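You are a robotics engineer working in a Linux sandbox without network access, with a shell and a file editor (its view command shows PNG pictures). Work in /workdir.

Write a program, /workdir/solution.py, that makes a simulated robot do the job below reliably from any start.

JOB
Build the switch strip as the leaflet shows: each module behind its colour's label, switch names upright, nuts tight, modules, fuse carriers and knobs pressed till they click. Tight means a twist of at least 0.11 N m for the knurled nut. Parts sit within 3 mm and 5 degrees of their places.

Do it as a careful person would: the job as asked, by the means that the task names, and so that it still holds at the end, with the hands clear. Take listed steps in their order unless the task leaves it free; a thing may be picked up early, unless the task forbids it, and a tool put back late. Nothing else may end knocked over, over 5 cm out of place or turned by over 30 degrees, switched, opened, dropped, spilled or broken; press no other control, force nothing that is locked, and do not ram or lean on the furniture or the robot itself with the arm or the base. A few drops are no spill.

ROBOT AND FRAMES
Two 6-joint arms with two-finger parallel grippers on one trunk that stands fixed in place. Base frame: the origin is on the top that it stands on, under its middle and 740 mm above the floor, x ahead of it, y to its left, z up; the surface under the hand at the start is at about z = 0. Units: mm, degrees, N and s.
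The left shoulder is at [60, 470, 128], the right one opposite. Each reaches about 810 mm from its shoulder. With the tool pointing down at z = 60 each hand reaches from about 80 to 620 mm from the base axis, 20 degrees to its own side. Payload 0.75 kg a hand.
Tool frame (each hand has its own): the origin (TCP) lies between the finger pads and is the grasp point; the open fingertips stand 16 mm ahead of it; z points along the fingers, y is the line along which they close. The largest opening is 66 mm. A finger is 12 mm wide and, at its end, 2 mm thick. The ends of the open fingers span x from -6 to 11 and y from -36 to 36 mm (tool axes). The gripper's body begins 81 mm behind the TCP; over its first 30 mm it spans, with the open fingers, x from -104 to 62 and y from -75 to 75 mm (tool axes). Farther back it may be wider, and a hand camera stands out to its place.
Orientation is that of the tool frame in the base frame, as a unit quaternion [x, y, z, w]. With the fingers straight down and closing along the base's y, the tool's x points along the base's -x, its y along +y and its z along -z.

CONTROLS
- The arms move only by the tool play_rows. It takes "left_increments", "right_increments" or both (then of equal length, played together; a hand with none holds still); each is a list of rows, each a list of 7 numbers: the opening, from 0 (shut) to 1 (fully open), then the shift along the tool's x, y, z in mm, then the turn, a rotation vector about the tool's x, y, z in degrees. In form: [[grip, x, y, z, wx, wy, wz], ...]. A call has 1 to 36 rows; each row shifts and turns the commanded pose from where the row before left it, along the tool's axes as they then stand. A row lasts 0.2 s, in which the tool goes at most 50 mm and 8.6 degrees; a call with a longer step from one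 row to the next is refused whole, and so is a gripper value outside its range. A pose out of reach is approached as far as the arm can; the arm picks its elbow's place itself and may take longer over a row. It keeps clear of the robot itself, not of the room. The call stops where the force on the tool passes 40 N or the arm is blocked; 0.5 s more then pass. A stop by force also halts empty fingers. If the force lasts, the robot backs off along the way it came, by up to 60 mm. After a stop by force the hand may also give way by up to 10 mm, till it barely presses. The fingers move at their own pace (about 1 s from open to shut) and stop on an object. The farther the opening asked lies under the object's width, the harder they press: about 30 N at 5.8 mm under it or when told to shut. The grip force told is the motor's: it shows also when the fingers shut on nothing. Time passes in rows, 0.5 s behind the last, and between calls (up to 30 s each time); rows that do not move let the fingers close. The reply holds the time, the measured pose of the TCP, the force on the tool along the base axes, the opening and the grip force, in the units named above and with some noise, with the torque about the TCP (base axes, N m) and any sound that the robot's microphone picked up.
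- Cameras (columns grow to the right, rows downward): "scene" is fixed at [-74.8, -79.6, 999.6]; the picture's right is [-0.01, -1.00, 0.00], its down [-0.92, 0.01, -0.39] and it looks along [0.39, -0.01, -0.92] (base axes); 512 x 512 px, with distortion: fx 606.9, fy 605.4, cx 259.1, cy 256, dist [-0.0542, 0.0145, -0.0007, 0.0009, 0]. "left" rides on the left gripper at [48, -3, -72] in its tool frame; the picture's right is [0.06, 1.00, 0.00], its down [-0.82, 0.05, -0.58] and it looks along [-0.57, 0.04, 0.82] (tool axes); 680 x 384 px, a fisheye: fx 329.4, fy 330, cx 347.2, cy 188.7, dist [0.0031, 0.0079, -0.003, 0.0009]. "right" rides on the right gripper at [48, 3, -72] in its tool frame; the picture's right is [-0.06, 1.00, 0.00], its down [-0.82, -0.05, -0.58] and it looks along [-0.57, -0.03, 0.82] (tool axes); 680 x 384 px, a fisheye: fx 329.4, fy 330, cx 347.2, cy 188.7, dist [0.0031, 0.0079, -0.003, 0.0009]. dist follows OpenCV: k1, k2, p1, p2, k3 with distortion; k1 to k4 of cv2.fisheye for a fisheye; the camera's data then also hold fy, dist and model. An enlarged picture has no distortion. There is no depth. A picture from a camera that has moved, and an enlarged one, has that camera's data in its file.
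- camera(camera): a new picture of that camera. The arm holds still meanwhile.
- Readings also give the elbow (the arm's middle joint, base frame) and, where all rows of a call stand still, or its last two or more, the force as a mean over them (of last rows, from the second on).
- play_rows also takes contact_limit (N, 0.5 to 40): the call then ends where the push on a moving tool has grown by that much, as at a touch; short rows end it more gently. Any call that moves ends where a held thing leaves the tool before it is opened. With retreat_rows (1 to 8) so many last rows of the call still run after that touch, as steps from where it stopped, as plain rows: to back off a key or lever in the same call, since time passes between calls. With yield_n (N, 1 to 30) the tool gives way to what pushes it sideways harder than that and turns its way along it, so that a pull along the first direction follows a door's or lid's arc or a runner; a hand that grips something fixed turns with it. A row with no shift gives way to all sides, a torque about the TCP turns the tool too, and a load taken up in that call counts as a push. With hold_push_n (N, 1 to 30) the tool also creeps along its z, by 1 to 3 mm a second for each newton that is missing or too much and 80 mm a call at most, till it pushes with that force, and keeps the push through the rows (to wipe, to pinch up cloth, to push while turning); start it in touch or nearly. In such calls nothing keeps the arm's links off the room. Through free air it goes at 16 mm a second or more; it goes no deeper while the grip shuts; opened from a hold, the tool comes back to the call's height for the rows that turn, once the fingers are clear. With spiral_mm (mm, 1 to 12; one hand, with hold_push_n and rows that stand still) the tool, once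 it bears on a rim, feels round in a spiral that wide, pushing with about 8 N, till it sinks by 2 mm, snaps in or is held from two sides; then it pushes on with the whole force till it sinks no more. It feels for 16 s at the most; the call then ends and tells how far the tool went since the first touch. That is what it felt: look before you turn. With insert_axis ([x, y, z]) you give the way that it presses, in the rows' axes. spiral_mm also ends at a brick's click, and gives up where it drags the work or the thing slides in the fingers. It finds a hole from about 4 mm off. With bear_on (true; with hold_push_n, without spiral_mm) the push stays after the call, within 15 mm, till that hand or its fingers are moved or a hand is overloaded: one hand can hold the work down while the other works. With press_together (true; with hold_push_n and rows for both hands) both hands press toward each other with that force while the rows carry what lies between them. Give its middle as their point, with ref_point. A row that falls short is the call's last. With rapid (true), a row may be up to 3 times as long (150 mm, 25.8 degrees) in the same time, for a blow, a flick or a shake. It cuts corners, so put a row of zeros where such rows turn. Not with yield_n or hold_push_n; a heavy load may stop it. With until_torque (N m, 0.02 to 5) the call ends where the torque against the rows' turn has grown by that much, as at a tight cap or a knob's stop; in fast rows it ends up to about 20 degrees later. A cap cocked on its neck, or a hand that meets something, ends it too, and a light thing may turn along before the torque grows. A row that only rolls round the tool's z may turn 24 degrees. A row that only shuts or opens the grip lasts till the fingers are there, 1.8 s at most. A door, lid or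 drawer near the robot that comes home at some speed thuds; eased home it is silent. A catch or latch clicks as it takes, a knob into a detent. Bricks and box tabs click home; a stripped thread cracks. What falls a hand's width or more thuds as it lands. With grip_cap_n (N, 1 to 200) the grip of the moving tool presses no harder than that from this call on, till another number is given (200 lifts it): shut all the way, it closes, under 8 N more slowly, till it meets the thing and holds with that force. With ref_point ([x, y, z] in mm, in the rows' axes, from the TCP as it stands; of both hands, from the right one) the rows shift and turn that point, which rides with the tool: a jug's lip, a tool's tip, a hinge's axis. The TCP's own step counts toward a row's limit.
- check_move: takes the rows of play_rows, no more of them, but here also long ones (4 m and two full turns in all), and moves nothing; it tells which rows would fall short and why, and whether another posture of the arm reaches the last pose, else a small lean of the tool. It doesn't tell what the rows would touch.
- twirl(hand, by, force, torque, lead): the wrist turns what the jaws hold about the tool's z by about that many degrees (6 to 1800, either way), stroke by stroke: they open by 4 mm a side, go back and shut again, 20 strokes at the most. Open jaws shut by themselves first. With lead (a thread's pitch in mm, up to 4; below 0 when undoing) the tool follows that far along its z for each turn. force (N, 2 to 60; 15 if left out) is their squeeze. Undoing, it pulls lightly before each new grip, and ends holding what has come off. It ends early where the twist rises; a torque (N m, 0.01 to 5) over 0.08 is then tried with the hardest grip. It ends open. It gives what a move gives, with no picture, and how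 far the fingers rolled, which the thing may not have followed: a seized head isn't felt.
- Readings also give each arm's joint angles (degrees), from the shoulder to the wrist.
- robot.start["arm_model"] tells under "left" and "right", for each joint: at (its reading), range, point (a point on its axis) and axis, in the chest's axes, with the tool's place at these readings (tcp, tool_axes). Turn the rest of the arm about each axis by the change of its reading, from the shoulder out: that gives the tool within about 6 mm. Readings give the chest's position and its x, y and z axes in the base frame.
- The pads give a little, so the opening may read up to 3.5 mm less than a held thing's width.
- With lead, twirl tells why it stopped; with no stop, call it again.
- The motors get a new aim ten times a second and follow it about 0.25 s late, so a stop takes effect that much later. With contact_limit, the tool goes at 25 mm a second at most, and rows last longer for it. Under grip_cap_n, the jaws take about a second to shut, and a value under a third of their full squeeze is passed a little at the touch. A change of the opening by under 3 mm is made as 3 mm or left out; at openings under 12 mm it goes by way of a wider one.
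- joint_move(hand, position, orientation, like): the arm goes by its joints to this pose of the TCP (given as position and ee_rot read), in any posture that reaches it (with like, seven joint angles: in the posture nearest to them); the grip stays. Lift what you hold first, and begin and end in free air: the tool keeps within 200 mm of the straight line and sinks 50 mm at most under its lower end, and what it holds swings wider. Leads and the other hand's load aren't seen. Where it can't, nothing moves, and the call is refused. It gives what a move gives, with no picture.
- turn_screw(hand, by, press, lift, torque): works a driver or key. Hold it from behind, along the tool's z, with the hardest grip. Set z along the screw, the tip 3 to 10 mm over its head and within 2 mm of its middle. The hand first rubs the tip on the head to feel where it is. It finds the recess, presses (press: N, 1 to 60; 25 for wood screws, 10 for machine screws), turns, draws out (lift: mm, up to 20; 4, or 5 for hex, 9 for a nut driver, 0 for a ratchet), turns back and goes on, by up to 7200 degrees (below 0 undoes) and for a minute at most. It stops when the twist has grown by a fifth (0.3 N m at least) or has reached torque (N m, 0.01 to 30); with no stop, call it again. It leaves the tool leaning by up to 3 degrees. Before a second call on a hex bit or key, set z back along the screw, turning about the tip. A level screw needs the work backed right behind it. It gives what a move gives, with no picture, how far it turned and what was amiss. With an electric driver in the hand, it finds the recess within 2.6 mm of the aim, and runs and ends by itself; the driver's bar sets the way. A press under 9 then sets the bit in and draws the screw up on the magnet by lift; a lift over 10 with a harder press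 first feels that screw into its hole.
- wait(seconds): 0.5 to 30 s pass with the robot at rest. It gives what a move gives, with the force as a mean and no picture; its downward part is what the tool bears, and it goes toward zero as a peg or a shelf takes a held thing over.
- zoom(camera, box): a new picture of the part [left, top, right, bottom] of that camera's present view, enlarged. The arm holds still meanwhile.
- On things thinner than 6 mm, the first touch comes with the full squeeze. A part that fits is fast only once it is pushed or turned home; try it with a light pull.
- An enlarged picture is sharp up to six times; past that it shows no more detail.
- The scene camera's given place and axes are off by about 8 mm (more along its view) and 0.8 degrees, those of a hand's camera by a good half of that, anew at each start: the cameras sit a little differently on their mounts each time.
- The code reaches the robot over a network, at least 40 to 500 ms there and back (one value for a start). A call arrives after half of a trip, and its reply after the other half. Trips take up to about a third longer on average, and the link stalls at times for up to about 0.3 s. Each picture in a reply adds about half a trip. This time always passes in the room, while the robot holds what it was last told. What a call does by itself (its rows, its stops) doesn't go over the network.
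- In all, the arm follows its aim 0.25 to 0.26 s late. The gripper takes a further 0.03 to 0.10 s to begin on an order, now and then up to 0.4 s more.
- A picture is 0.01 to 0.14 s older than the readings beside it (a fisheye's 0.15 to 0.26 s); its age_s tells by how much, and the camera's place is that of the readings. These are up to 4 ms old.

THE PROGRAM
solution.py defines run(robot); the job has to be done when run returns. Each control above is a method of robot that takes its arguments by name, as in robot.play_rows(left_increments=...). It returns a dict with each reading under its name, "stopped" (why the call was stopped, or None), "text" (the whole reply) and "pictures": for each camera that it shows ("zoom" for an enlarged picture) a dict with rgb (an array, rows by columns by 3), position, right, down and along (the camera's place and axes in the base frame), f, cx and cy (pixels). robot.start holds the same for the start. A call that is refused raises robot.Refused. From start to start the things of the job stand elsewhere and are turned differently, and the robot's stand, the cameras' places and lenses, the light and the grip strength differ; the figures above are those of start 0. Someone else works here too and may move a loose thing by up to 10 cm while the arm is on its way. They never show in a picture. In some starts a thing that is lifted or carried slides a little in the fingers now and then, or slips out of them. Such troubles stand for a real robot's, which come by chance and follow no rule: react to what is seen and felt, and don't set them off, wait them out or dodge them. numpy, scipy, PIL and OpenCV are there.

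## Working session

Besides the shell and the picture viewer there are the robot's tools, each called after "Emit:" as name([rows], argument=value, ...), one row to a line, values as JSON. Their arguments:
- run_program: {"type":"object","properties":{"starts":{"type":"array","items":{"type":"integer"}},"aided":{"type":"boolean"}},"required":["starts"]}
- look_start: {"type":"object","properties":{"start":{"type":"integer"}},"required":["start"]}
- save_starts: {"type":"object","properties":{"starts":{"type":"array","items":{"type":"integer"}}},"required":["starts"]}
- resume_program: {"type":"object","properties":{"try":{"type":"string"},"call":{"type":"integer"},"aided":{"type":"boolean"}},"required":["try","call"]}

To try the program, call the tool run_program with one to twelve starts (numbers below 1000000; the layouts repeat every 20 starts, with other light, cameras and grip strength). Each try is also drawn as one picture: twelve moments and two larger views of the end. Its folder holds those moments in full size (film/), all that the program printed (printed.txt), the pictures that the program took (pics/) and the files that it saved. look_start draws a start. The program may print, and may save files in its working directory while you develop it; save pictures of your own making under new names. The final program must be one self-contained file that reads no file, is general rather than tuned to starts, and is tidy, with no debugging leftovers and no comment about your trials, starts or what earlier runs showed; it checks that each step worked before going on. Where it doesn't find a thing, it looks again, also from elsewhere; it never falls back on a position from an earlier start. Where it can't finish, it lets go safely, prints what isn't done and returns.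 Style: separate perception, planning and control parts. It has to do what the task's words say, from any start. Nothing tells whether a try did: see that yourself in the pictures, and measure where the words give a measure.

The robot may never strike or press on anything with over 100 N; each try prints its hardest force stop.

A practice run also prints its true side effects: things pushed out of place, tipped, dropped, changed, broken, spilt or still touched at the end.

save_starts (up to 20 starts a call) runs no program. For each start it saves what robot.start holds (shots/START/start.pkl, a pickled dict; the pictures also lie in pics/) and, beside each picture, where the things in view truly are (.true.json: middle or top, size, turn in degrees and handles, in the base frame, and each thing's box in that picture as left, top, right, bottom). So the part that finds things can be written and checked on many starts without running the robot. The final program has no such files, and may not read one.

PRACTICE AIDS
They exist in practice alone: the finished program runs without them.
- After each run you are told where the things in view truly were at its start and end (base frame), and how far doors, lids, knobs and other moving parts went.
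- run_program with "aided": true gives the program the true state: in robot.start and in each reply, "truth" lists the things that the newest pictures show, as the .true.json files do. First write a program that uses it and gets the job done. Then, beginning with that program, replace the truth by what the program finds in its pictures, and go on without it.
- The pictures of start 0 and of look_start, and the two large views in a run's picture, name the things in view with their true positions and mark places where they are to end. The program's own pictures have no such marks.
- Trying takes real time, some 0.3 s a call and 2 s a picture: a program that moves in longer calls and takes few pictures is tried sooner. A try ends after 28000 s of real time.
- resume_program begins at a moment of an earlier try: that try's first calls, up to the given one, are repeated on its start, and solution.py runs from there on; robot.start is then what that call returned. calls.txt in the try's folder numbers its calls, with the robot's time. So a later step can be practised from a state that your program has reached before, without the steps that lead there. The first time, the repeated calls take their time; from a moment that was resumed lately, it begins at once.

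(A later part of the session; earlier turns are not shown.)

```bash
cd /workdir && cat src/a_geometry.py src/b_kit.py
```

```text
"""Builds the switch strip that the leaflet shows.

Each arm is first calibrated against the screwed-down frame. The hand cameras then find the parts by
matching solid models to the pictures, and every part goes through the same cycle: look, turn it upright
or pass it to the other arm if need be, grip, line up by sight, press home, check.

Sections: geometry, the kit, perception, the arm's model, planning, control, the job.
Units are mm, N and radians; a pose is a 4 x 4 matrix in the base frame unless its name says otherwise.
"""
import contextlib
import copy
import itertools
from dataclasses import dataclass, field

import cv2
import numpy as np
from scipy.optimize import linear_sum_assignment
from scipy.spatial import ConvexHull
from scipy.spatial.transform import Rotation

# ======================================================================================================
# Geometry
# ======================================================================================================

DEG = np.pi / 180
X, Y, Z = np.eye(3)
DOWN = np.diag([-1.0, 1.0, -1.0])


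def turn(vector):
    """Rotation matrix of a rotation vector, or a stack of them."""
    return Rotation.from_rotvec(vector).as_matrix()


def turn_vector(rotation):
    return Rotation.from_matrix(rotation).as_rotvec()


def about(axis, degrees):
    return turn(np.multiply.outer(degrees, axis) * DEG)


def pose(rotation=np.eye(3), position=(0, 0, 0)):
    rotation, position = np.asarray(rotation), np.asarray(position)
    result = np.zeros(np.broadcast_shapes(rotation.shape[:-2], position.shape[:-1]) + (4, 4))
    result[..., :3, :3], result[..., :3, 3], result[..., 3, 3] = rotation, position, 1
    return result


def shift(x=0.0, y=0.0, z=0.0):
    return pose(position=(x, y, z))


def inverse(frame):
    return pose(frame[:3, :3].T, -frame[:3, :3].T @ frame[:3, 3])


HALF_TURN = pose(about(Z, 180))


def upright(frame):
    return frame[2, 2] > 0.9


def apply(frame, points):
    return np.asarray(points) @ np.swapaxes(frame[..., :3, :3], -1, -2) + (
        frame[:3, 3] if frame.ndim == 2 else frame[..., None, :3, 3])


def offset(frame, other):
    """Shift and turn (six numbers, in the axes of frame) that lead from frame to other."""
    step = inverse(frame) @ other
    return np.r_[step[:3, 3], turn_vector(step[:3, :3])]


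def nudge(frame, step):
    return frame @ pose(turn(step[3:]), step[:3])


def between(start, end, count):
    """Poses at even steps on the straight way from start (left out) to end."""
    share = np.arange(1, count + 1)[:, None] / count
    swing = turn_vector(end[:3, :3] @ start[:3, :3].T)
    return pose(turn(share * swing) @ start[:3, :3], start[:3, 3] + share * (end[:3, 3] - start[:3, 3]))


def heading(frame):
    """Direction of the frame's x axis seen from above, in degrees."""
    return np.arctan2(frame[1, 0], frame[0, 0]) / DEG


def norm(vectors):
    return np.linalg.norm(vectors, axis=-1)


def block(width, length, bottom, top, x=0.0, y=0.0):
    return np.array([[x + i * width / 2, y + j * length / 2, z]
                     for i in (-1, 1) for j in (-1, 1) for z in (bottom, top)])


def rings(*levels, sides=24):
    """Corners of a body of revolution given as (radius, height) pairs."""
    angle = np.arange(sides) * 2 * np.pi / sides
    return np.vstack([np.c_[r * np.cos(angle), r * np.sin(angle), np.full(sides, z)] for r, z in levels])


class Solid:
    """A convex body, less some convex hollows that do not overlap each other."""

    def __init__(self, corners, hollows=(), crease=50):
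        self.corners = np.array(corners, float)
        self.hollows = list(hollows)
        hull = ConvexHull(self.corners)
        normals = hull.equations[:, :3]
        self.planes = np.unique(hull.equations.round(6), axis=0)
        self.edges = []
        for face, (triangle, neighbours) in enumerate(zip(hull.simplices, hull.neighbors)):
            for k, other in enumerate(neighbours):
                flatness = normals[face] @ normals[other]
                if face < other and flatness < 1 - 1e-6:
                    a, b = self.corners[np.delete(triangle, k)]
                    self.edges.append((a, b, normals[face], normals[other], flatness < np.cos(crease * DEG)))
        self.ends = np.array([edge[:2] for edge in self.edges])

    def placed(self, frame):
        """The solid, without its hollows, carried to a pose."""
        moved = copy.copy(self)
        moved.corners, moved.ends, moved.hollows = apply(frame, self.corners), apply(frame, self.ends), []
        moved.planes = self.planes @ inverse(frame)
        return moved

    def grown(self, margin):
        """The solid with its corners pushed outward along each axis."""
        return Solid(self.corners + margin * np.sign(self.corners - self.corners.mean(0)))

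    def span(self, eye, rays):
        slope = rays @ self.planes[:, :3].T
        slope = np.where(np.abs(slope) < 1e-9, 1e-9, slope)
        reach = -(self.planes[:, :3] @ eye + self.planes[:, 3]) / slope
        return np.where(slope < 0, reach, -np.inf).max(1), np.where(slope > 0, reach, np.inf).min(1)

    def crossed(self, eye, rays):
        """Share of each ray from the eye that runs through material."""
        near, far = self.span(eye, rays)
        near, far = np.maximum(near, 0), np.minimum(far, 1)
        share = np.maximum(far - near, 0)
        if share.any():
            for hollow in self.hollows:
                first, last = hollow.span(eye, rays)
                share -= np.maximum(np.minimum(far, last) - np.maximum(near, first), 0)
        return share


def skin(corners, spacing):
    """Points strewn over the surface of the convex body with these corners."""
    points = []
    for triangle in corners[ConvexHull(corners).simplices]:
        count = int(norm(triangle - np.roll(triangle, 1, 0)).max() / spacing) + 1
        shares = np.array([(i, j, count - i - j) for i in range(count + 1) for j in range(count + 1 - i)])
        points.append(shares @ triangle / count)
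    points = np.vstack(points)
    return np.vstack([corners, points[np.unique((points / spacing).round(), axis=0, return_index=True)[1]]])


class Shape:
    """Solids with points strewn along those of their edges that a picture can show."""

    def __init__(self, solids, spacing=1.5, shows=None, markings=()):
        self.solids, self.spacing = solids, spacing
        self.corners = np.vstack([solid.corners for solid in solids])
        self.low, self.high = self.corners.min(0), self.corners.max(0)
        bodies = solids + [hollow for solid in solids for hollow in solid.hollows] + list(markings)
        samples = []
        for a, b, left, right, crease in (edge for body in bodies for edge in body.edges):
            count = max(1, round(norm(b - a) / spacing))
            for share in (np.arange(count) + 0.5) / count:
                point = a + (b - a) * share
                if shows is None or shows(point):
                    samples.append((point, (b - a) / norm(b - a), left, right, crease))
        self.points, self.tangents, self.left, self.right, self.crease = map(np.array, zip(*samples))

    def hides(self, eye, points):
        rays = points - eye
        least = 0.15 / norm(rays)
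        return np.any([solid.crossed(eye, rays) > least for solid in self.solids], axis=0)

    def seen_from(self, eye):
        """Indices of the points that lie on a visible crease or outline."""
        sight = eye - self.points
        outline = ((sight * self.left).sum(1) > 0) != ((sight * self.right).sum(1) > 0)
        index = np.flatnonzero(self.crease | outline)
        return index[~self.hides(eye, self.points[index])]


# ======================================================================================================
# The kit
# ======================================================================================================

POCKETS = (-130, -84, -56, -28, 0, 28, 56, 84, 130)
LEAFLET_COLOURS = ("black", "red", "yellow", "orange", "white", "brown", "blue", "green", "teal")
FRAME_TOP, POCKET_FLOOR = 30.0, 8.0
THREAD_PITCH, THREAD_LENGTH = 0.75, 4.7
NUT_TWIST = 0.135   # N m, with a margin over the 0.11 that counts as tight


def frame_shape():
    pockets = [Solid(block(24.6, 40.6, POCKET_FLOOR, FRAME_TOP, x)) for x in POCKETS]
    contacts = [Solid(block(12, 4, POCKET_FLOOR, POCKET_FLOOR + 0.15, x, y)) for x in POCKETS for y in (-11, 11)]
    return Shape([Solid(block(304, 56, 0, FRAME_TOP), pockets)], 3.0, markings=contacts,
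                 shows=lambda p: p[2] > FRAME_TOP - 0.01 or abs(p[2] - POCKET_FLOOR - 0.15) < 0.01)


def fascia_shape():
    windows = [Solid(block(18.6, 30.6, 10, 13, x)) for x in POCKETS[1:-1]]
    holes = [Solid(block(10.8, 10.8, 10, 13, x)) for x in (POCKETS[0], POCKETS[-1])]
    return Shape([Solid(block(304, 56, 0, 13), windows + holes + [Solid(block(298, 50, 0, 10))])], 3.0,
                 shows=lambda p: p[2] > 12.99)


def chamfered(width, length, height, chamfer):
    return Solid(np.r_[block(width, length, 1.2 * chamfer, height),
                       block(width - 2 * chamfer, length - 2 * chamfer, 0, 0)])


def wall_probes(width, length, z):
    """Points with outward normals on the four walls of a block."""
    shares = (-0.3, -0.1, 0.1, 0.3)
    return ([(side * width / 2, share * length, z, side, 0, 0) for side in (-1, 1) for share in shares]
            + [(share * width, side * length / 2, z, 0, side, 0) for side in (-1, 1) for share in shares])


def top_probes(xs, ys, z):
    return [(x, y, z, 0, 0, 1) for x in xs for y in ys]


class Kind:
    """A sort of part, standing upright on its origin. All sorts look the same after a half turn about z.

    size is that of the body, which the fingers grip: at the height `collar` to fit it, at `waist` to move it.
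    fingertips is the opening with which they press on its top.
    paint lists points (with normals) that show the part's own colour, casing those that are always white.
    """

    def __init__(self, name, size, shape, collar, waist, colours=(), paint=(), casing=(),
                 is_round=False, flat_top=True, fingertips=12.0):
        self.name, self.size, self.shape = name, np.array(size, float), shape
        self.collar, self.waist, self.fingertips = collar, waist, fingertips
        self.colours, self.is_round = colours, is_round
        self.paint, self.casing = (np.array(probes, float).reshape(-1, 6) for probes in (paint, casing))
        self.rests = [np.eye(3), about(Y, 90)] + [about(X, 90)] * (not is_round) + [about(Y, 180)] * flat_top
        self.hull = Solid(shape.corners)
        self.crown = Shape(shape.solids, shape.spacing, shows=lambda p: p[2] > size[2] - 0.7)
        self.skin = skin(shape.corners[ConvexHull(shape.corners).vertices], 9)

    def middle(self, frame):
        return apply(frame, Z * self.size[2] / 2)

    def resting(self, rotation):
        """The part's pose when it lies turned like that with the middle of its body over the origin."""
        centred = pose(rotation) @ shift(z=-self.size[2] / 2)
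        return shift(z=-apply(centred, self.shape.corners)[:, 2].min()) @ centred


def module(name, colours, tops, paint, casing=wall_probes(23.7, 39.7, 12) + wall_probes(23.7, 39.7, 24), **more):
    shape = Shape([chamfered(23.7, 39.7, 31.85, 1.3), *tops])
    return Kind(name, (24, 40, 32), shape, 25, 21, colours, paint, casing, fingertips=33.5, **more)


FRAME = frame_shape()
LEAFLET = Shape([Solid([(x, y, z) for x in (-210, 210) for y, z in ((0, 0), (130, 267), (230, 0))])], 4.0,
                shows=lambda p: p[1] < 100)
BEZEL, BEZEL_WALLS = block(17.7, 29.7, 31.85, 35.85), wall_probes(17.7, 29.7, 34.3)
BEZEL_PAINT = BEZEL_WALLS + top_probes((-7.4, 7.4), (-12, -8, 8, 12), 35.85)
SWITCH = module("switch", ("red", "yellow", "blue", "green"), [Solid(BEZEL), Solid(block(14.5, 26.2, 35.85, 39.2))],
                BEZEL_WALLS + wall_probes(14.5, 26.2, 37) + top_probes((-5, 0, 5), (-11, -2, 2, 11), 39.2))
LAMP = module("pilot lamp", ("white",), [Solid(BEZEL), Solid(rings((6, 35.85), (6, 38.2), (3.6, 40.6)))],
              BEZEL_PAINT, flat_top=False)
HOLDER = module("fuse holder", ("orange", "brown"), [Solid(BEZEL, [Solid(block(11.6, 23.6, 32.2, 35.85))])],
                BEZEL_PAINT)
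DIMMER = module("dimmer", ("black", "teal"), [Solid(rings((5, 31.85), (5, 45))), Solid(rings((3, 45), (3, 58.7)))],
                wall_probes(23.7, 39.7, 16) + top_probes((-8, 8), (-16, -10, 10, 16), 31.85), (), flat_top=False)
CARRIER = Kind("fuse carrier", (11, 23, 27.5), Shape([chamfered(10.8, 22.8, 27.4, 0.9)], 1.0), 21, 19,
               ("orange", "brown"), wall_probes(10.8, 22.8, 14) + top_probes((-3, 0, 3), (-9, -7, 7, 9), 27.4)
               + [(x, y, 0, 0, 0, -1) for x in (-2, 2) for y in (-7, -3, 3, 7)])
NUT = Kind("nut", (22.4, 22.4, 10),
           Shape([Solid(rings((11.2, 0), (11.2, 10)), [Solid(rings((5.4, 0), (5.4, 10)))])], 1.0), 3.5, 4.5,
           ("steel",), top_probes((-6, 6), (-6, 6), 10), is_round=True, flat_top=False)
KNOB = Kind("knob", (26.8, 26.8, 18),
            Shape([Solid(rings((13.4, 0), (13.4, 17), (12, 18), sides=36), crease=25)], 2.0,
                  shows=lambda p: abs(p[2] - 17) > 0.01), 7, 9,
            ("brass",), top_probes((-6, 0, 6), (-6, 0, 6), 18), is_round=True)
FASCIA = Kind("fascia", (304, 56, 13), fascia_shape(), 4, 4, ("brass",))
SMALL_KINDS = (SWITCH, LAMP, HOLDER, DIMMER, CARRIER, NUT, KNOB)

# Hue (degrees), chroma and greyness of each colour in linear light, with the table top as bright as 1.
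PALETTE = {"red": (1, 1.5, 0.2), "orange": (13, 1.37, 0.25), "brown": (16, 0.53, 0.2), "yellow": (37, 1.4, 0.3),
           "green": (134, 0.76, 0.25), "teal": (187, 0.75, 0.13), "blue": (228, 1.35, 0.22),
           "black": (225, 0.03, 0.11), "white": (40, 0.15, 1.7), "steel": (220, 0.1, 1.6), "brass": (38, 1.05, 0.85)}
FRAME_TINT = np.array([0.91, 1.0, 1.13])


@dataclass(eq=False)
class Seat:
    """The place of one part on the strip, and the stages of its way in as heights above that place."""
    kind: Kind
    colour: str
    x: float
    z: float
    clear: float            # above this it touches nothing
    entry: float            # here it meets the rim of its close fit
    lodged: float           # below this it is in, and may be let go
    height: float = None    # where the part is, once it is in
    fast: bool = False      # whether it has clicked or is tight

    @property
    def filled(self):
        return self.height is not None

    @property
    def place(self):
        return shift(self.x, 0, self.z)

    def __str__(self):
        return f"{self.colour} {self.kind.name} at {self.x:+.0f} mm"


def leaflet_steps(pocket_of):
    """The seats, grouped by the leaflet's steps. pocket_of tells where each colour's label is."""
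    def seats(kinds, *heights, colours=None):
        return [Seat(kind, kind.colours[0] if colours else colour, pocket_of[colour], *heights)
                for kind in kinds for colour in colours or kind.colours]

    in_pocket = POCKET_FLOOR, 22, 22, 16
    return [seats([SWITCH], *in_pocket), seats([LAMP, HOLDER], *in_pocket), seats([DIMMER], *in_pocket),
            [Seat(FASCIA, "brass", 0, FRAME_TOP, 27, 13, 1.5)],
            seats([CARRIER], 27.5, 16.5, 16.5, 11.5) + seats([NUT], 44.5, 22.5, 6.5, 6.5, colours=DIMMER.colours),
            seats([KNOB], 57, 10, 10, 6.5, colours=DIMMER.colours)]


# The fingers touch only along the edge of their tips; PINCH is the middle between these edges.
PINCH = shift(3.5, 0, 15.8)


def finger(side, opening, margin=0.0):
    """The two convex pieces of the finger on the tool's +y or -y side."""
    def section(z, x_low, x_high, inner, outer):
        return [(x, side * (opening / 2 + y), z) for x in (x_low - margin, x_high + margin)
                for y in (inner - margin, outer + margin)]
    waist = section(-20, -14.5, 15.5, 3.5, 18)
    return [Solid(section(15.8 + margin, -1.5, 8.5, 0, 1.5) + waist),
            Solid(waist + section(-35, -20, 24, 4, 42) + section(-81, -36, 24, 4, 42))]
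```

```bash
cd /workdir && sed -n 1,300p src/c_perception.py
```

```text
# ======================================================================================================
# Perception
# ======================================================================================================

NEAREST = 10.0
BOOST = 2.0


def camera_pose(picture):
    axes = np.array([picture["right"], picture["down"], picture["along"]]).T
    return pose(Rotation.from_matrix(axes).as_matrix(), picture["position"])


def grain_of(image, blur):
    """Direction of a picture's edges, as the cosine and sine of twice its angle, spread by blur."""
    gx, gy = cv2.Sobel(image, -1, 1, 0, scale=1 / 8), cv2.Sobel(image, -1, 0, 1, scale=1 / 8)
    xx, yy, xy = (gx * gx).sum(2), (gy * gy).sum(2), (gx * gy).sum(2)
    return cv2.GaussianBlur(np.dstack([xx - yy, 2 * xy]) / (xx + yy + 50)[..., None], (0, 0), blur)


@dataclass
class Match:
    """A shape fitted to a picture."""
    seen: np.ndarray          # its pose in the camera's frame
    support: float = 0.0      # share of its visible edge points that lie on an edge of the picture
    count: int = 0            # number of those points
    information: np.ndarray = field(default_factory=lambda: np.eye(6) * 1e-6)

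    @property
    def merit(self):
        return (self.support - 0.4) * self.count


class View:
    """An enlarged (pinhole) picture, the true pose of its camera and the solids known to be in the way."""

    def __init__(self, picture, camera, blockers=(), white=np.ones(3)):
        self.camera = camera
        self.focal = picture["f"]
        self.centre = np.array([picture["cx"], picture["cy"]]) - 0.5
        rgb = picture["rgb"].astype(np.float32)
        self.image = cv2.GaussianBlur(rgb, (0, 0), 1.0)
        self.linear = cv2.GaussianBlur((rgb / 255) ** 2.2, (0, 0), 1.0)
        self.size = np.array(rgb.shape[1::-1])
        self.blocked = np.zeros(rgb.shape[:2], np.uint8)
        self.tint = white
        self.block(blockers)

    def block(self, solids):
        for solid in solids:
            cv2.fillConvexPoly(self.blocked, self.silhouette(solid).round().astype(np.int32), 1)
        self.white = self.tint * np.median(np.append(self.linear[..., 1][self.blocked == 0], 0.4))
        self._grains = {}

    def pixels(self, points):
        """Picture coordinates of points given in the camera's frame."""
        return self.focal * points[..., :2] / np.maximum(points[..., 2:], 1e-3) + self.centre

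    def on_plane(self, pixels, height):
        """Where the lines of sight through pixels meet the level plane at a height."""
        pixels = np.asarray(pixels, float)
        rays = np.concatenate([(pixels - self.centre) / self.focal, np.ones(pixels.shape[:-1] + (1,))], -1)
        rays = rays @ self.camera[:3, :3].T
        eye = self.camera[:3, 3]
        return eye + rays * (height - eye[2]) / np.minimum(rays[..., 2:], -1e-3)

    @staticmethod
    def sample(image, pixels):
        flat = pixels.reshape(-1, pixels.shape[-2], 2).astype(np.float32)
        values = cv2.remap(image, flat, None, cv2.INTER_LINEAR)
        return values.reshape(pixels.shape[:-1] + image.shape[2:])

    def silhouette(self, solid):
        """Outline in the picture of a solid given in the base frame."""
        ends = apply(inverse(self.camera), solid.ends)
        ends = ends[(ends[..., 2] > NEAREST).any(1)]
        if len(ends) == 0:
            return np.full((1, 2), -1, np.float32)
        way = ends[:, ::-1] - ends
        ends = ends + way * (np.maximum(NEAREST - ends[..., 2:], 0) / np.maximum(way[..., 2:], 1e-9))
        return cv2.convexHull(self.pixels(ends.reshape(-1, 3)).astype(np.float32))[:, 0]

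    def shows(self, points, border=4):
        """Which points (camera frame) lie in the picture and clear of the blockers."""
        pixels = self.pixels(points)
        free = (pixels > border).all(1) & (pixels < self.size - 1 - border).all(1) & (points[:, 2] > NEAREST)
        columns, rows = pixels[free].round().astype(int).T
        free[free] = self.blocked[rows, columns] == 0
        return free

    def footprint(self):
        """Corners of the stretch of table that the picture shows from not too flat an angle."""
        corners = self.on_plane(self.size * np.array([(0, 0), (0, 1), (1, 0), (1, 1)]), 0)[:, :2]
        eye, radius = self.camera[:2, 3], 0.9 * self.camera[2, 3]
        return np.maximum(corners.min(0), eye - radius), np.minimum(corners.max(0), eye + radius)

    def edge_points(self, shape, seen):
        """The shape's visible edge points: their indices, pixels and the edges' normals in the picture."""
        index = shape.seen_from(inverse(seen)[:3, 3])
        index = index[self.shows(apply(seen, shape.points[index]))]
        points = apply(seen, shape.points[index])
        pixels = self.pixels(points)
        along = self.pixels(points + 0.1 * shape.tangents[index] @ seen[:3, :3].T) - pixels
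        broadside = norm(along) > 0.02 * self.focal / points[:, 2]
        along = along[broadside] / norm(along[broadside])[:, None]
        return index[broadside], pixels[broadside], along[:, ::-1] * (-1, 1)

    def _slopes(self, image, pixels, normals, steps):
        line = pixels[:, None] + normals[:, None] * steps[..., None]
        side = normals[:, None, ::-1] * (1.5, -1.5)
        profile = sum(self.sample(image, line + k * side) for k in (-1, 0, 1))
        return norm(profile[:, 2:] - profile[:, :-2]) / 6

    def nearest_edges(self, pixels, normals, reach):
        """Distance along each normal to the likeliest edge within reach, and that edge's strength."""
        def summit(a, b, c):
            return np.clip(0.5 * (a - c) / np.minimum(a - 2 * b + c, -1e-6), -1, 1)

        steps = np.arange(-reach - 2, reach + 3)
        slope = self._slopes(self.image, pixels, normals, steps)
        inner, steps = slope[:, 1:-1], steps[2:-2]
        merit = np.where((inner >= slope[:, :-2]) & (inner > slope[:, 2:]), np.minimum(inner, 12 + 0.1 * inner), 0)
        merit = merit * np.exp(-0.5 * (steps / (0.6 * reach)) ** 2)
        rows, best = np.arange(len(pixels)), merit.argmax(1)
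        distance = steps[best] + summit(*(slope[rows, best + k] for k in range(3)))
        if reach <= 3:
            # A lens blurs light, not pixel values: only in linear light does an edge keep its place.
            fine = self._slopes(self.linear, pixels, normals, distance[:, None] + np.arange(-2, 3))
            distance = distance + summit(*np.log(fine + 1e-6).T)
        return distance, np.where(merit.max(1) > 0, inner[rows, best], 0)

    def fit(self, shape, seen, spread, reaches=(10, 7, 5, 3, 2, 2), prior=None):
        """Draws a shape onto the picture's edges. spread: how far (mm, degrees; along and about the shape's
        axes) it is expected to lie from prior, which is where it starts unless given."""
        prior = seen if prior is None else prior
        stiffness = (np.asarray(spread, float) * (1, 1, 1, DEG, DEG, DEG)) ** -2
        for reach in reaches:
            index, pixels, normals = self.edge_points(shape, seen)
            if len(index) < 12:
                return Match(seen)
            distance, strength = self.nearest_edges(pixels, normals, reach)
            targets, own = pixels + normals * distance[:, None], shape.points[index]
            trust = np.clip((strength - 1.5) / 6, 0, 1)
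            for tolerance in (0.5, 0.3, 0.2):
                points = apply(seen, own)
                misses = ((targets - self.pixels(points)) * normals).sum(1)
                pull = np.c_[normals, -(normals * points[:, :2]).sum(1) / points[:, 2]] * self.focal / points[:, 2:]
                pull = pull @ seen[:3, :3]
                jacobian = np.c_[pull, np.cross(own, pull)]
                weights = trust / (1 + (misses / (reach * tolerance)) ** 2) ** 2 * 4 / reach ** 2
                information = jacobian.T @ (jacobian * weights[:, None])
                gradient = jacobian.T @ (weights * misses) + stiffness * offset(seen, prior)
                seen = nudge(seen, np.linalg.solve(information + np.diag(stiffness), gradient))
        support = (trust * np.exp(-0.5 * (misses / np.maximum(0.9, 0.25 * self.focal / points[:, 2])) ** 2)).mean()
        return Match(seen, float(support), len(index), information + np.eye(6) * 1e-6)

    def grain(self, blur):
        if blur not in self._grains:
            self._grains[blur] = grain_of(self.image, blur) * (self.blocked == 0)[..., None]
        return self._grains[blur]

    def colours(self, shape, seen, probes):
        """Colours, as if lit from above, at those probes (points with normals) of a shape that are in view."""
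        eye = inverse(seen)[:3, 3]
        sight = eye - probes[:, :3]
        probes = probes[(sight * probes[:, 3:]).sum(1) > 0.3 * norm(sight)]
        probes = probes[~shape.hides(eye, probes[:, :3]) & self.shows(apply(seen, probes[:, :3]))]
        if len(probes) == 0:
            return np.zeros((0, 3))
        light = 0.47 + 0.53 * np.maximum(probes[:, 3:] @ (self.camera @ seen)[2, :3], 0)
        return self.sample(self.linear, self.pixels(apply(seen, probes[:, :3]))) / self.white / light[:, None]

    def scan(self, shape, seen, trials, blur, most=200):
        """How well the edges that the shape shows at pose seen line up with the picture's at each trial."""
        index = shape.seen_from(inverse(seen)[:3, 3])
        index = index[np.linspace(0, len(index) - 1, min(most, len(index))).astype(int)]
        own, tangents = shape.points[index].astype(np.float32), shape.tangents[index].astype(np.float32)
        scores = []
        for first in range(0, len(trials), 2000):
            batch = trials[first:first + 2000].astype(np.float32)
            points = apply(batch, own)
            along = tangents @ np.swapaxes(batch[:, :3, :3], 1, 2)
            u = along[..., 0] * points[..., 2] - points[..., 0] * along[..., 2]
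            v = along[..., 1] * points[..., 2] - points[..., 1] * along[..., 2]
            grain = self.sample(self.grain(blur), self.pixels(points))
            agreement = (grain[..., 0] * (v * v - u * u) - grain[..., 1] * 2 * u * v) / (u * u + v * v + 1e-9)
            scores.append(agreement.mean(1))
        return np.concatenate(scores)


def best_apart(scores, places, count):
    """Indices of the best scores whose places (scaled) lie at least 1 apart."""
    scores, chosen = scores.copy(), []
    while len(chosen) < count and scores.max() > -np.inf:
        chosen.append(scores.argmax())
        scores[norm(places - places[chosen[-1]]) < 1] = -np.inf
    return chosen


def find_long_part(views, shape, xs, ys, headings, spread, tries=12):
    """Searches the table for a long thing whose features repeat. Gives the view that shows it best, and the fit."""
    places = np.array(list(itertools.product(xs, ys, headings)), float)
    trials = pose(about(Z, places[:, 2]), places * (1, 1, 0))
    scores = np.array([view.scan(shape, inverse(view.camera) @ trials[len(trials) // 2],
                                 inverse(view.camera) @ trials, 3.5, 200 // len(views) + 40) for view in views])
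    fits = []
    for k in best_apart(scores.sum(0), places / (10, 10, 5), tries):
        view = views[scores[:, k].argmax()]
        fits.append((view, view.fit(shape, inverse(view.camera) @ trials[k], spread, (12, 10, 8, 5, 3, 2))))
    view, best = max(fits, key=lambda fit: fit[1].merit)
    return view, view.fit(shape, best.seen, spread, (6, 5, 4, 3, 3, 2, 2))


class Outline:
    """The rectangle or circle that the top of a resting body shows, and the kinds that rest like that."""

    PIXEL = 1.25

    def __init__(self, width, length, height, is_round):
        self.height, self.rests, self.stencils = height, [], []
        if is_round:
            angle = np.arange(60) * 6 * DEG
            normals = np.c_[np.cos(angle), np.sin(angle)]
            points = normals * width / 2
        else:
            sides = [(side * width / 2, y, 1, 0) for side in (-1, 1) for y in np.arange(1 - length / 2, length / 2)]
            ends = [(x, side * length / 2, 0, 1) for side in (-1, 1) for x in np.arange(1 - width / 2, width / 2)]
            points, normals = np.hsplit(np.array(sides + ends), 2)
        self.girth, self.rim = len(points), np.c_[points[::4], np.full(len(points[::4]), height)]
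        self.headings = np.arange(0, 1 if is_round else 180, 10)
        half = int(norm(points).max() / self.PIXEL) + 1
        for rotation in about(Z, self.headings)[:, :2, :2]:
            column, row = (np.round(points @ rotation.T / self.PIXEL).astype(int) + half).T
            u, v = rotation @ normals.T
            stencil = np.zeros((2, 2 * half + 1, 2 * half + 1), np.float32)
            np.add.at(stencil, (slice(None), row, column), np.array([u * u - v * v, 2 * u * v]) / len(points))
            self.stencils.append(stencil)

    def peaks(self, view):
        """Scores and level poses of the places where a picture shows this outline."""
        xs, ys = (np.arange(a, b, self.PIXEL) for a, b in zip(*view.footprint()))
        grid = np.stack([*np.meshgrid(xs, ys), np.full((len(ys), len(xs)), self.height)], -1)
        pixels = view.pixels(apply(inverse(view.camera), grid)).astype(np.float32)
        fineness = self.PIXEL * view.focal / (view.camera[2, 3] - self.height)
        image = cv2.GaussianBlur(view.image, (0, 0), max(0.35 * fineness, 0.1))
        # A dark part in the shade differs from the table by little but its hue.
        image += BOOST * (image - image.mean(2, keepdims=True))
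        grain = grain_of(cv2.remap(image, pixels, None, cv2.INTER_LINEAR, borderMode=cv2.BORDER_REPLICATE), 1.0)
        grain *= view.shows(apply(inverse(view.camera), grid).reshape(-1, 3)).reshape(len(ys), len(xs), 1)
        layers = cv2.split(grain)
        scores = np.array([sum(cv2.filter2D(layer, -1, part) for layer, part in zip(layers, stencil))
                           for stencil in self.stencils])
        best = scores.max(0)
        summits = (best > 0.36) & (best >= cv2.dilate(best, np.ones((5, 5))))
        return [(best[row, column], pose(about(Z, self.headings[scores[:, row, column].argmax()]),
                                         (xs[column], ys[row], 0))) for row, column in np.argwhere(summits)]


def outlines():
    found = {}
    for kind, rotation in ((kind, rotation) for kind in SMALL_KINDS for rotation in kind.rests):
        rest = kind.resting(rotation)
        width, length, depth = np.abs(rotation) @ kind.size
        standing = abs(rotation[2, 2]) > 0.5
        height = apply(rest, Z * kind.size[2] / 2)[2] + (depth / 2 if standing or not kind.is_round else 0)
        if kind.is_round and standing:
            corners = apply(rest, kind.shape.corners)
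            width = length = 2 * norm(corners[corners[:, 2] > height - 0.1, :2]).max()
        key = (round(width), round(length), kind.is_round and standing)
        if key not in found:
            found[key] = Outline(width, length, height, key[2])
        found[key].rests += [(kind, pose(about(Z, half_turn)) @ rest) for half_turn in ((0,) if standing else (0, 180))]
    return list(found.values())


OUTLINES = outlines()
ON_TABLE = (3, 3, 0.4, 0.5, 0.5, 6)


def colour_misfit(colours, name):
    """How unlike a named colour some samples are: about 1 if they are of that colour, 9 at the most."""
    if len(colours) == 0:
        return 2.5
    hue, chroma, grey = PALETTE[name]
    red, green, blue = colours.T
    hues, greys = np.arctan2(np.sqrt(3) * (green - blue), 2 * red - green - blue) / DEG, colours.min(1)
    chromas = colours.max(1) - greys
    hue_error = ((hues - hue + 180) % 360 - 180) / (3 + 0.6 / np.maximum(np.minimum(chromas, chroma) - 0.15, 1e-3) ** 2)
    floor = 0.15 + 0.25 * grey
    misfit = (hue_error ** 2 + (np.log((chromas + floor) / (chroma + floor)) / 0.35) ** 2
              + (np.log((greys + 0.3) / (grey + 0.3)) / 0.45) ** 2)
    return (np.minimum(misfit, 9).sum() + 2.5) / (len(colours) + 1)


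@dataclass(eq=False)
class Reading:
    """One way to read a thing in a picture."""
    kind: Kind
    pose: np.ndarray
    support: float = 1.0
```

```bash
cd /workdir && sed -n 300,560p src/c_perception.py
```

```text
    support: float = 1.0
    scores: dict = field(default_factory=dict)    # for each colour: how well the picture bears this reading out

    @property
    def middle(self):
        return self.kind.middle(self.pose)

    @property
    def solid(self):
        return self.kind.hull.placed(self.pose)

    @property
    def score(self):
        return max(self.scores.values())

    @property
    def credible(self):
        return self.support > 0.45 and self.score > 25


def lettering(view, seen, xs, ys, z):
    """A patch of a part's top as seen from straight above."""
    xs, ys = np.meshgrid(xs, ys)
    return view.sample(view.image, view.pixels(apply(seen, np.stack([xs, ys, np.full_like(xs, z)], -1))))


def name_side(view, seen):
    """Above 0 if the name on a switch's rocker lies on its -y half."""
    def strokes(side):
        patch = lettering(view, seen, np.arange(-5.2, 5.3, 0.4), side * np.arange(4, 10.6, 0.5), 39.2)
        return np.abs(patch[:, 2:] - patch[:, :-2]).mean() + np.abs(patch[2:] - patch[:-2]).mean() + 0.3
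    return np.log(strokes(-1) / strokes(1))


def is_rated(view, seen, z):
    """Between -1 and 1: whether the end of a carrier at height z bears its rating in white."""
    patch = lettering(view, seen, np.arange(-3.6, 3.7, 0.15), np.arange(-3, 3.01, 0.15), z)
    ground, white = np.percentile(patch.min(2), (25, 95))
    return np.clip(((white - ground) / (np.percentile(patch.max(2), 25) + 1) - 0.25) / 0.15, -1, 1)


def rating_side(view, seen):
    """Above 0 if a carrier's rating reads upright.

    A rating ends in an A, which leaves the upper right corner of the lettering emptier than the lower left.
    """
    xs, ys = np.arange(-4.8, 4.81, 0.15), np.arange(-3, 3.01, 0.15)
    patch = lettering(view, seen, xs, ys, 27.4).min(2)
    ground, white = np.percentile(patch, (35, 95))
    ink = np.clip((patch - ground) / (white - ground + 1) - 0.4, 0, None) + 1e-9
    spans = [np.interp((0.02, 0.98), profile.cumsum() / profile.sum(), axis)
             for profile, axis in ((ink.sum(0), xs), (ink.sum(1), ys))]
    u, v = np.meshgrid(*((axis - span.mean()) for axis, span in zip((xs, ys), spans)))
    corners = [np.exp(-((side * u - np.ptp(spans[0]) / 2) ** 2 / 0.6 + (side * v - np.ptp(spans[1]) / 3) ** 2 / 1.0))
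               for side in (-1, 1)]
    return np.log(((ink * corners[0]).sum() + 1) / ((ink * corners[1]).sum() + 1))


def read_thing(view, kind, guess, reaches):
    """Fits a kind to the picture, starting from a pose at rest, and weighs its edges, colours and lettering."""
    spread = np.r_[np.abs(guess[:3, :3].T) @ ON_TABLE[:3], np.abs(guess[:3, :3].T) @ ON_TABLE[3:]]
    match = view.fit(kind.shape, inverse(view.camera) @ guess, spread, reaches)
    paint, casing = (view.colours(kind.shape, match.seen, probes) for probes in (kind.paint, kind.casing))
    place, merit, side = view.camera @ match.seen, match.merit * kind.shape.spacing, 1
    if kind is CARRIER:
        for end, way in ((27.4, 1), (0, -1)):
            sight = inverse(match.seen)[:3, 3] - end * Z
            if way * sight[2] > 0.25 * norm(sight):
                rated = is_rated(view, match.seen, end)
                merit += 10 * max(rated, 0) + 30 * (way * rated - 1)
        side = rating_side(view, match.seen)
    elif kind is SWITCH and upright(place):
        side = name_side(view, match.seen)
    elif place[2, 2] < -0.9:
        # Parts seldom stand on their heads, and a knob looks much the same either way up.
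        merit -= 25
    scores = {}
    for colour in kind.colours:
        own = colour_misfit(paint, colour)
        body = colour_misfit(casing, "white") if len(kind.casing) else own
        scores[colour] = merit + 8 * (3 - own) + 8 * (3 - body)
    return Reading(kind, place if side > 0 else place @ HALF_TURN, match.support, scores)


def find_things(view):
    """The things that a picture shows on the table, each as its readings, the best one first."""
    peaks = [(score, outline, place) for outline in OUTLINES for score, place in outline.peaks(view)]
    back, candidates = inverse(view.camera), []
    for _, outline, place in sorted(peaks, key=lambda peak: (0.2 - peak[0]) * peak[1].girth ** 0.5):
        middle = apply(place, Z * outline.height / 2)
        if any(found[0].support > 0.7 and found[0].score > 1.2 * outline.girth
               and norm(found[0].middle - middle) < max(found[0].kind.size) / 2 for found in candidates):
            continue
        if view.shows(apply(back @ place, outline.rim)).mean() < 0.7 or not view.shows(apply(back, middle[None])):
            continue
        reach = int(np.clip(2.5 * view.focal / apply(back, middle)[2], 4, 12))
        readings = []
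        for kind, rest in outline.rests:
            readings.append(read_thing(view, kind, place @ rest, (reach, reach // 2 + 1, 3, 2)))
            if readings[0].support < 0.25:
                break
        candidates.append(sorted(readings, key=lambda reading: -reading.score))
    things = []
    for readings in sorted(candidates, key=lambda readings: -readings[0].score):
        best = readings[0]
        if best.credible and not any(covers(view, other[0], best) for other in things):
            things.append(readings)
    return things


def covers(view, reading, other):
    """Whether two readings claim the same part of a picture."""
    def hull(one):
        pixels = view.pixels(apply(inverse(view.camera) @ one.pose, one.kind.shape.corners))
        return cv2.convexHull(pixels.astype(np.float32))
    hulls = hull(reading), hull(other)
    return cv2.intersectConvexConvex(*hulls)[0] > 0.4 * min(map(cv2.contourArea, hulls))


def white_of(view, strip):
    """What white looks like to a camera, judged by the frame's grey top."""
    probes = np.array(top_probes(np.arange(-140, 141, 10), (-24.5, 24.5), FRAME_TOP))
    grey = np.median(view.colours(FRAME, inverse(view.camera) @ strip, probes) * view.white, 0)
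    return grey / grey[1] / FRAME_TINT


def read_labels(views, strip):
    """The pocket behind each colour's label. Where a label is hidden or unclear the leaflet decides."""
    misfits = 2.0 - 2.0 * np.eye(len(POCKETS))
    for column, x in enumerate(POCKETS):
        probes = np.array([(x + dx, -28.1, 23, 0, -1, 0) for dx in (-8, -3, 3, 8)])
        samples = np.vstack([view.colours(FRAME, inverse(view.camera) @ strip, probes) for view in views])
        misfits[:, column] += [colour_misfit(samples, colour) for colour in LEAFLET_COLOURS]
    return {LEAFLET_COLOURS[row]: POCKETS[column] for row, column in zip(*linear_sum_assignment(misfits))}


def relocate(view, kind, place, reach=10):
    """Reads a thing anew that is expected to rest within reach of a pose."""
    steps = np.arange(-reach, reach + 0.1)
    moves = np.array(list(itertools.product(steps, steps, (0,) if kind.is_round else (-6, -3, 0, 3, 6))))
    trials = pose(about(Z, moves[:, 2]) @ place[:3, :3], place[:3, 3] + moves * (1, 1, 0))
    back = inverse(view.camera)
    scores = view.scan(kind.shape, back @ place, back @ trials, 3)
    best = max((read_thing(view, kind, trials[k], (10, 7, 5, 3, 2, 2))
                for k in best_apart(scores, moves / (3, 3, 9), 3)), key=lambda reading: reading.support)
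    if best.pose[:3, 1] @ place[:3, 1] < 0:
        best.pose = best.pose @ HALF_TURN
    return best


def find_held(view, kind, tool, held):
    """Fits a part that the fingers hold, expected at pose held in the tool frame."""
    moves = np.array(list(itertools.product(np.arange(-4, 4.1, 0.5), (-0.7, 0, 0.7), np.arange(-3, 4.6, 0.75),
                                            (-3, 0, 3))))
    back = inverse(view.camera) @ tool
    trials = back @ PINCH @ pose(about(Y, moves[:, 3]), moves[:, :3]) @ inverse(PINCH) @ held
    scores = view.scan(kind.shape, back @ held, trials, 2.5)
    return max((view.fit(kind.shape, trials[k], (2, 2, 2, 3, 3, 3), (8, 6, 4, 3, 2, 2))
                for k in best_apart(scores, moves / (1, 1, 1.5, 3), 4)), key=lambda match: match.support)


def find_seated(view, seat, place):
    """The pose of the part that sits in or on a seat, or None if there is none."""
    kind, heights = seat.kind, np.arange(-1, seat.clear + 2, 0.5)[:, None]
    trials = inverse(view.camera) @ place @ pose(position=heights * Z)
    scores = view.scan(kind.crown, trials[0], trials, 2.5)
    match = max((view.fit(kind.crown, trials[k], (1, 1, 2, 3, 3, 2), (6, 4, 3, 2, 2))
                 for k in best_apart(scores, heights / 4, 4)), key=lambda one: one.support)
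    misfit = colour_misfit(view.colours(kind.shape, match.seen, kind.paint[kind.paint[:, 5] > 0]), seat.colour)
    trace('seated', view, kind, view.camera @ match.seen, f'{match.support:.2f} {misfit:.1f}', offset(place, view.camera @ match.seen) / U)
    return view.camera @ match.seen if match.support > 0.6 and misfit < 5 else None


@dataclass(eq=False)
class Thing:
    """A loose thing on the table: the ways to read it, the best first, and whether that is from a close look."""
    readings: list
    checked: bool = False

    @property
    def middle(self):
        return self.readings[0].middle

    def read_as(self, seat):
        return next((one for one in self.readings if one.kind is seat.kind and seat.colour in one.scores), None)


class World:
    """What is known of the table."""

    STRIP = (Solid(block(304, 56, 0, FRAME_TOP)), Solid(block(346, 24, 0, 8)))
    ROBOT = (Solid(rings((60, 0), (60, 30), (30, 60), (30, 900), sides=8)),
             *(Solid(rings((115, 0), (115, 20), (70, 130), sides=8) + (60, y, 0)) for y in (-470, 470)))
    SAME_PLACE = 22

    def __init__(self):
        self.strip = self.leaflet = None
        self.things, self.seats = [], []

    def fixtures(self):
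        """The strip with the parts that are in it, and the robot's post and feet."""
        fitted = [solid.placed(self.strip @ seat.place @ shift(z=seat.height))
                  for seat in self.seats if seat.filled for solid in seat.kind.shape.solids]
        return [solid.placed(self.strip) for solid in self.STRIP] + fitted + list(self.ROBOT)

    def blockers(self, fascia=True):
        """The large things, whose edges are not to be taken for those of small parts."""
        large = self.fixtures() + [solid.placed(self.leaflet) for solid in LEAFLET.solids if self.leaflet is not None]
        large += [thing.readings[0].solid for thing in self.things if fascia and thing.readings[0].kind is FASCIA]
        return [solid.grown(1.5) for solid in large]

    def near(self, point, small=True):
        things = [thing for thing in self.things if (thing.readings[0].kind is not FASCIA) == small]
        nearest = min(things, key=lambda thing: norm(thing.middle - point), default=None)
        return nearest if nearest and norm(nearest.middle - point) < self.SAME_PLACE else None

    def screens(self, eye, thing):
        """What hides some of a thing from a point."""
        solids = self.fixtures() + [other.readings[0].solid for other in self.things if other is not thing]
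        rays = apply(thing.readings[0].pose, thing.readings[0].kind.skin) - eye
        return [solid.grown(1.0) for solid in solids if solid.crossed(eye, rays).any()]

    def absorb(self, found, anew=None):
        """Takes in what a picture shows. What a close look has told is kept."""
        for readings in found:
            known = self.near(readings[0].middle)
            if known is None:
                self.things.append(Thing(readings))
            elif known is anew or not known.checked and readings[0].score > known.readings[0].score:
                known.readings = readings

    def review(self, view, anew=None):
        """Forgets the small things that a picture ought to show but does not, and takes in the others."""
        found = find_things(view)
        for thing in list(self.things):
            kind, place = thing.readings[0].kind, thing.readings[0].pose
            if kind is FASCIA or any(norm(readings[0].middle - thing.middle) < 8 for readings in found):
                continue
            if thing is anew or view.shows(apply(inverse(view.camera) @ place, kind.skin)).mean() > 0.9:
                again = sorted((read_thing(view, one.kind, one.pose, (12, 8, 5, 3, 2)) for one in thing.readings),
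                               key=lambda one: -one.score)
                if again[0].credible and not any(covers(view, readings[0], again[0]) for readings in found):
                    found.append(again)
                else:
                    self.things.remove(thing)
        self.absorb(found, anew)

    def thing_for(self, seat):
        """The thing that goes to a seat when all are shared out among the empty seats, or None."""
        def doubt(thing, empty):
            reading, best = thing.read_as(empty), thing.readings[0]
            if reading is None:
                return 1000
            return best.score - reading.scores[empty.colour] + 40 * max(0.85 - best.support, 0)

        empties = [other for other in self.seats if not other.filled]
        doubts = [[doubt(thing, empty) for thing in self.things] + [45] * len(empties) for empty in empties]
        chosen = linear_sum_assignment(doubts)[1][empties.index(seat)]
        return self.things[chosen] if chosen < len(self.things) else None
```

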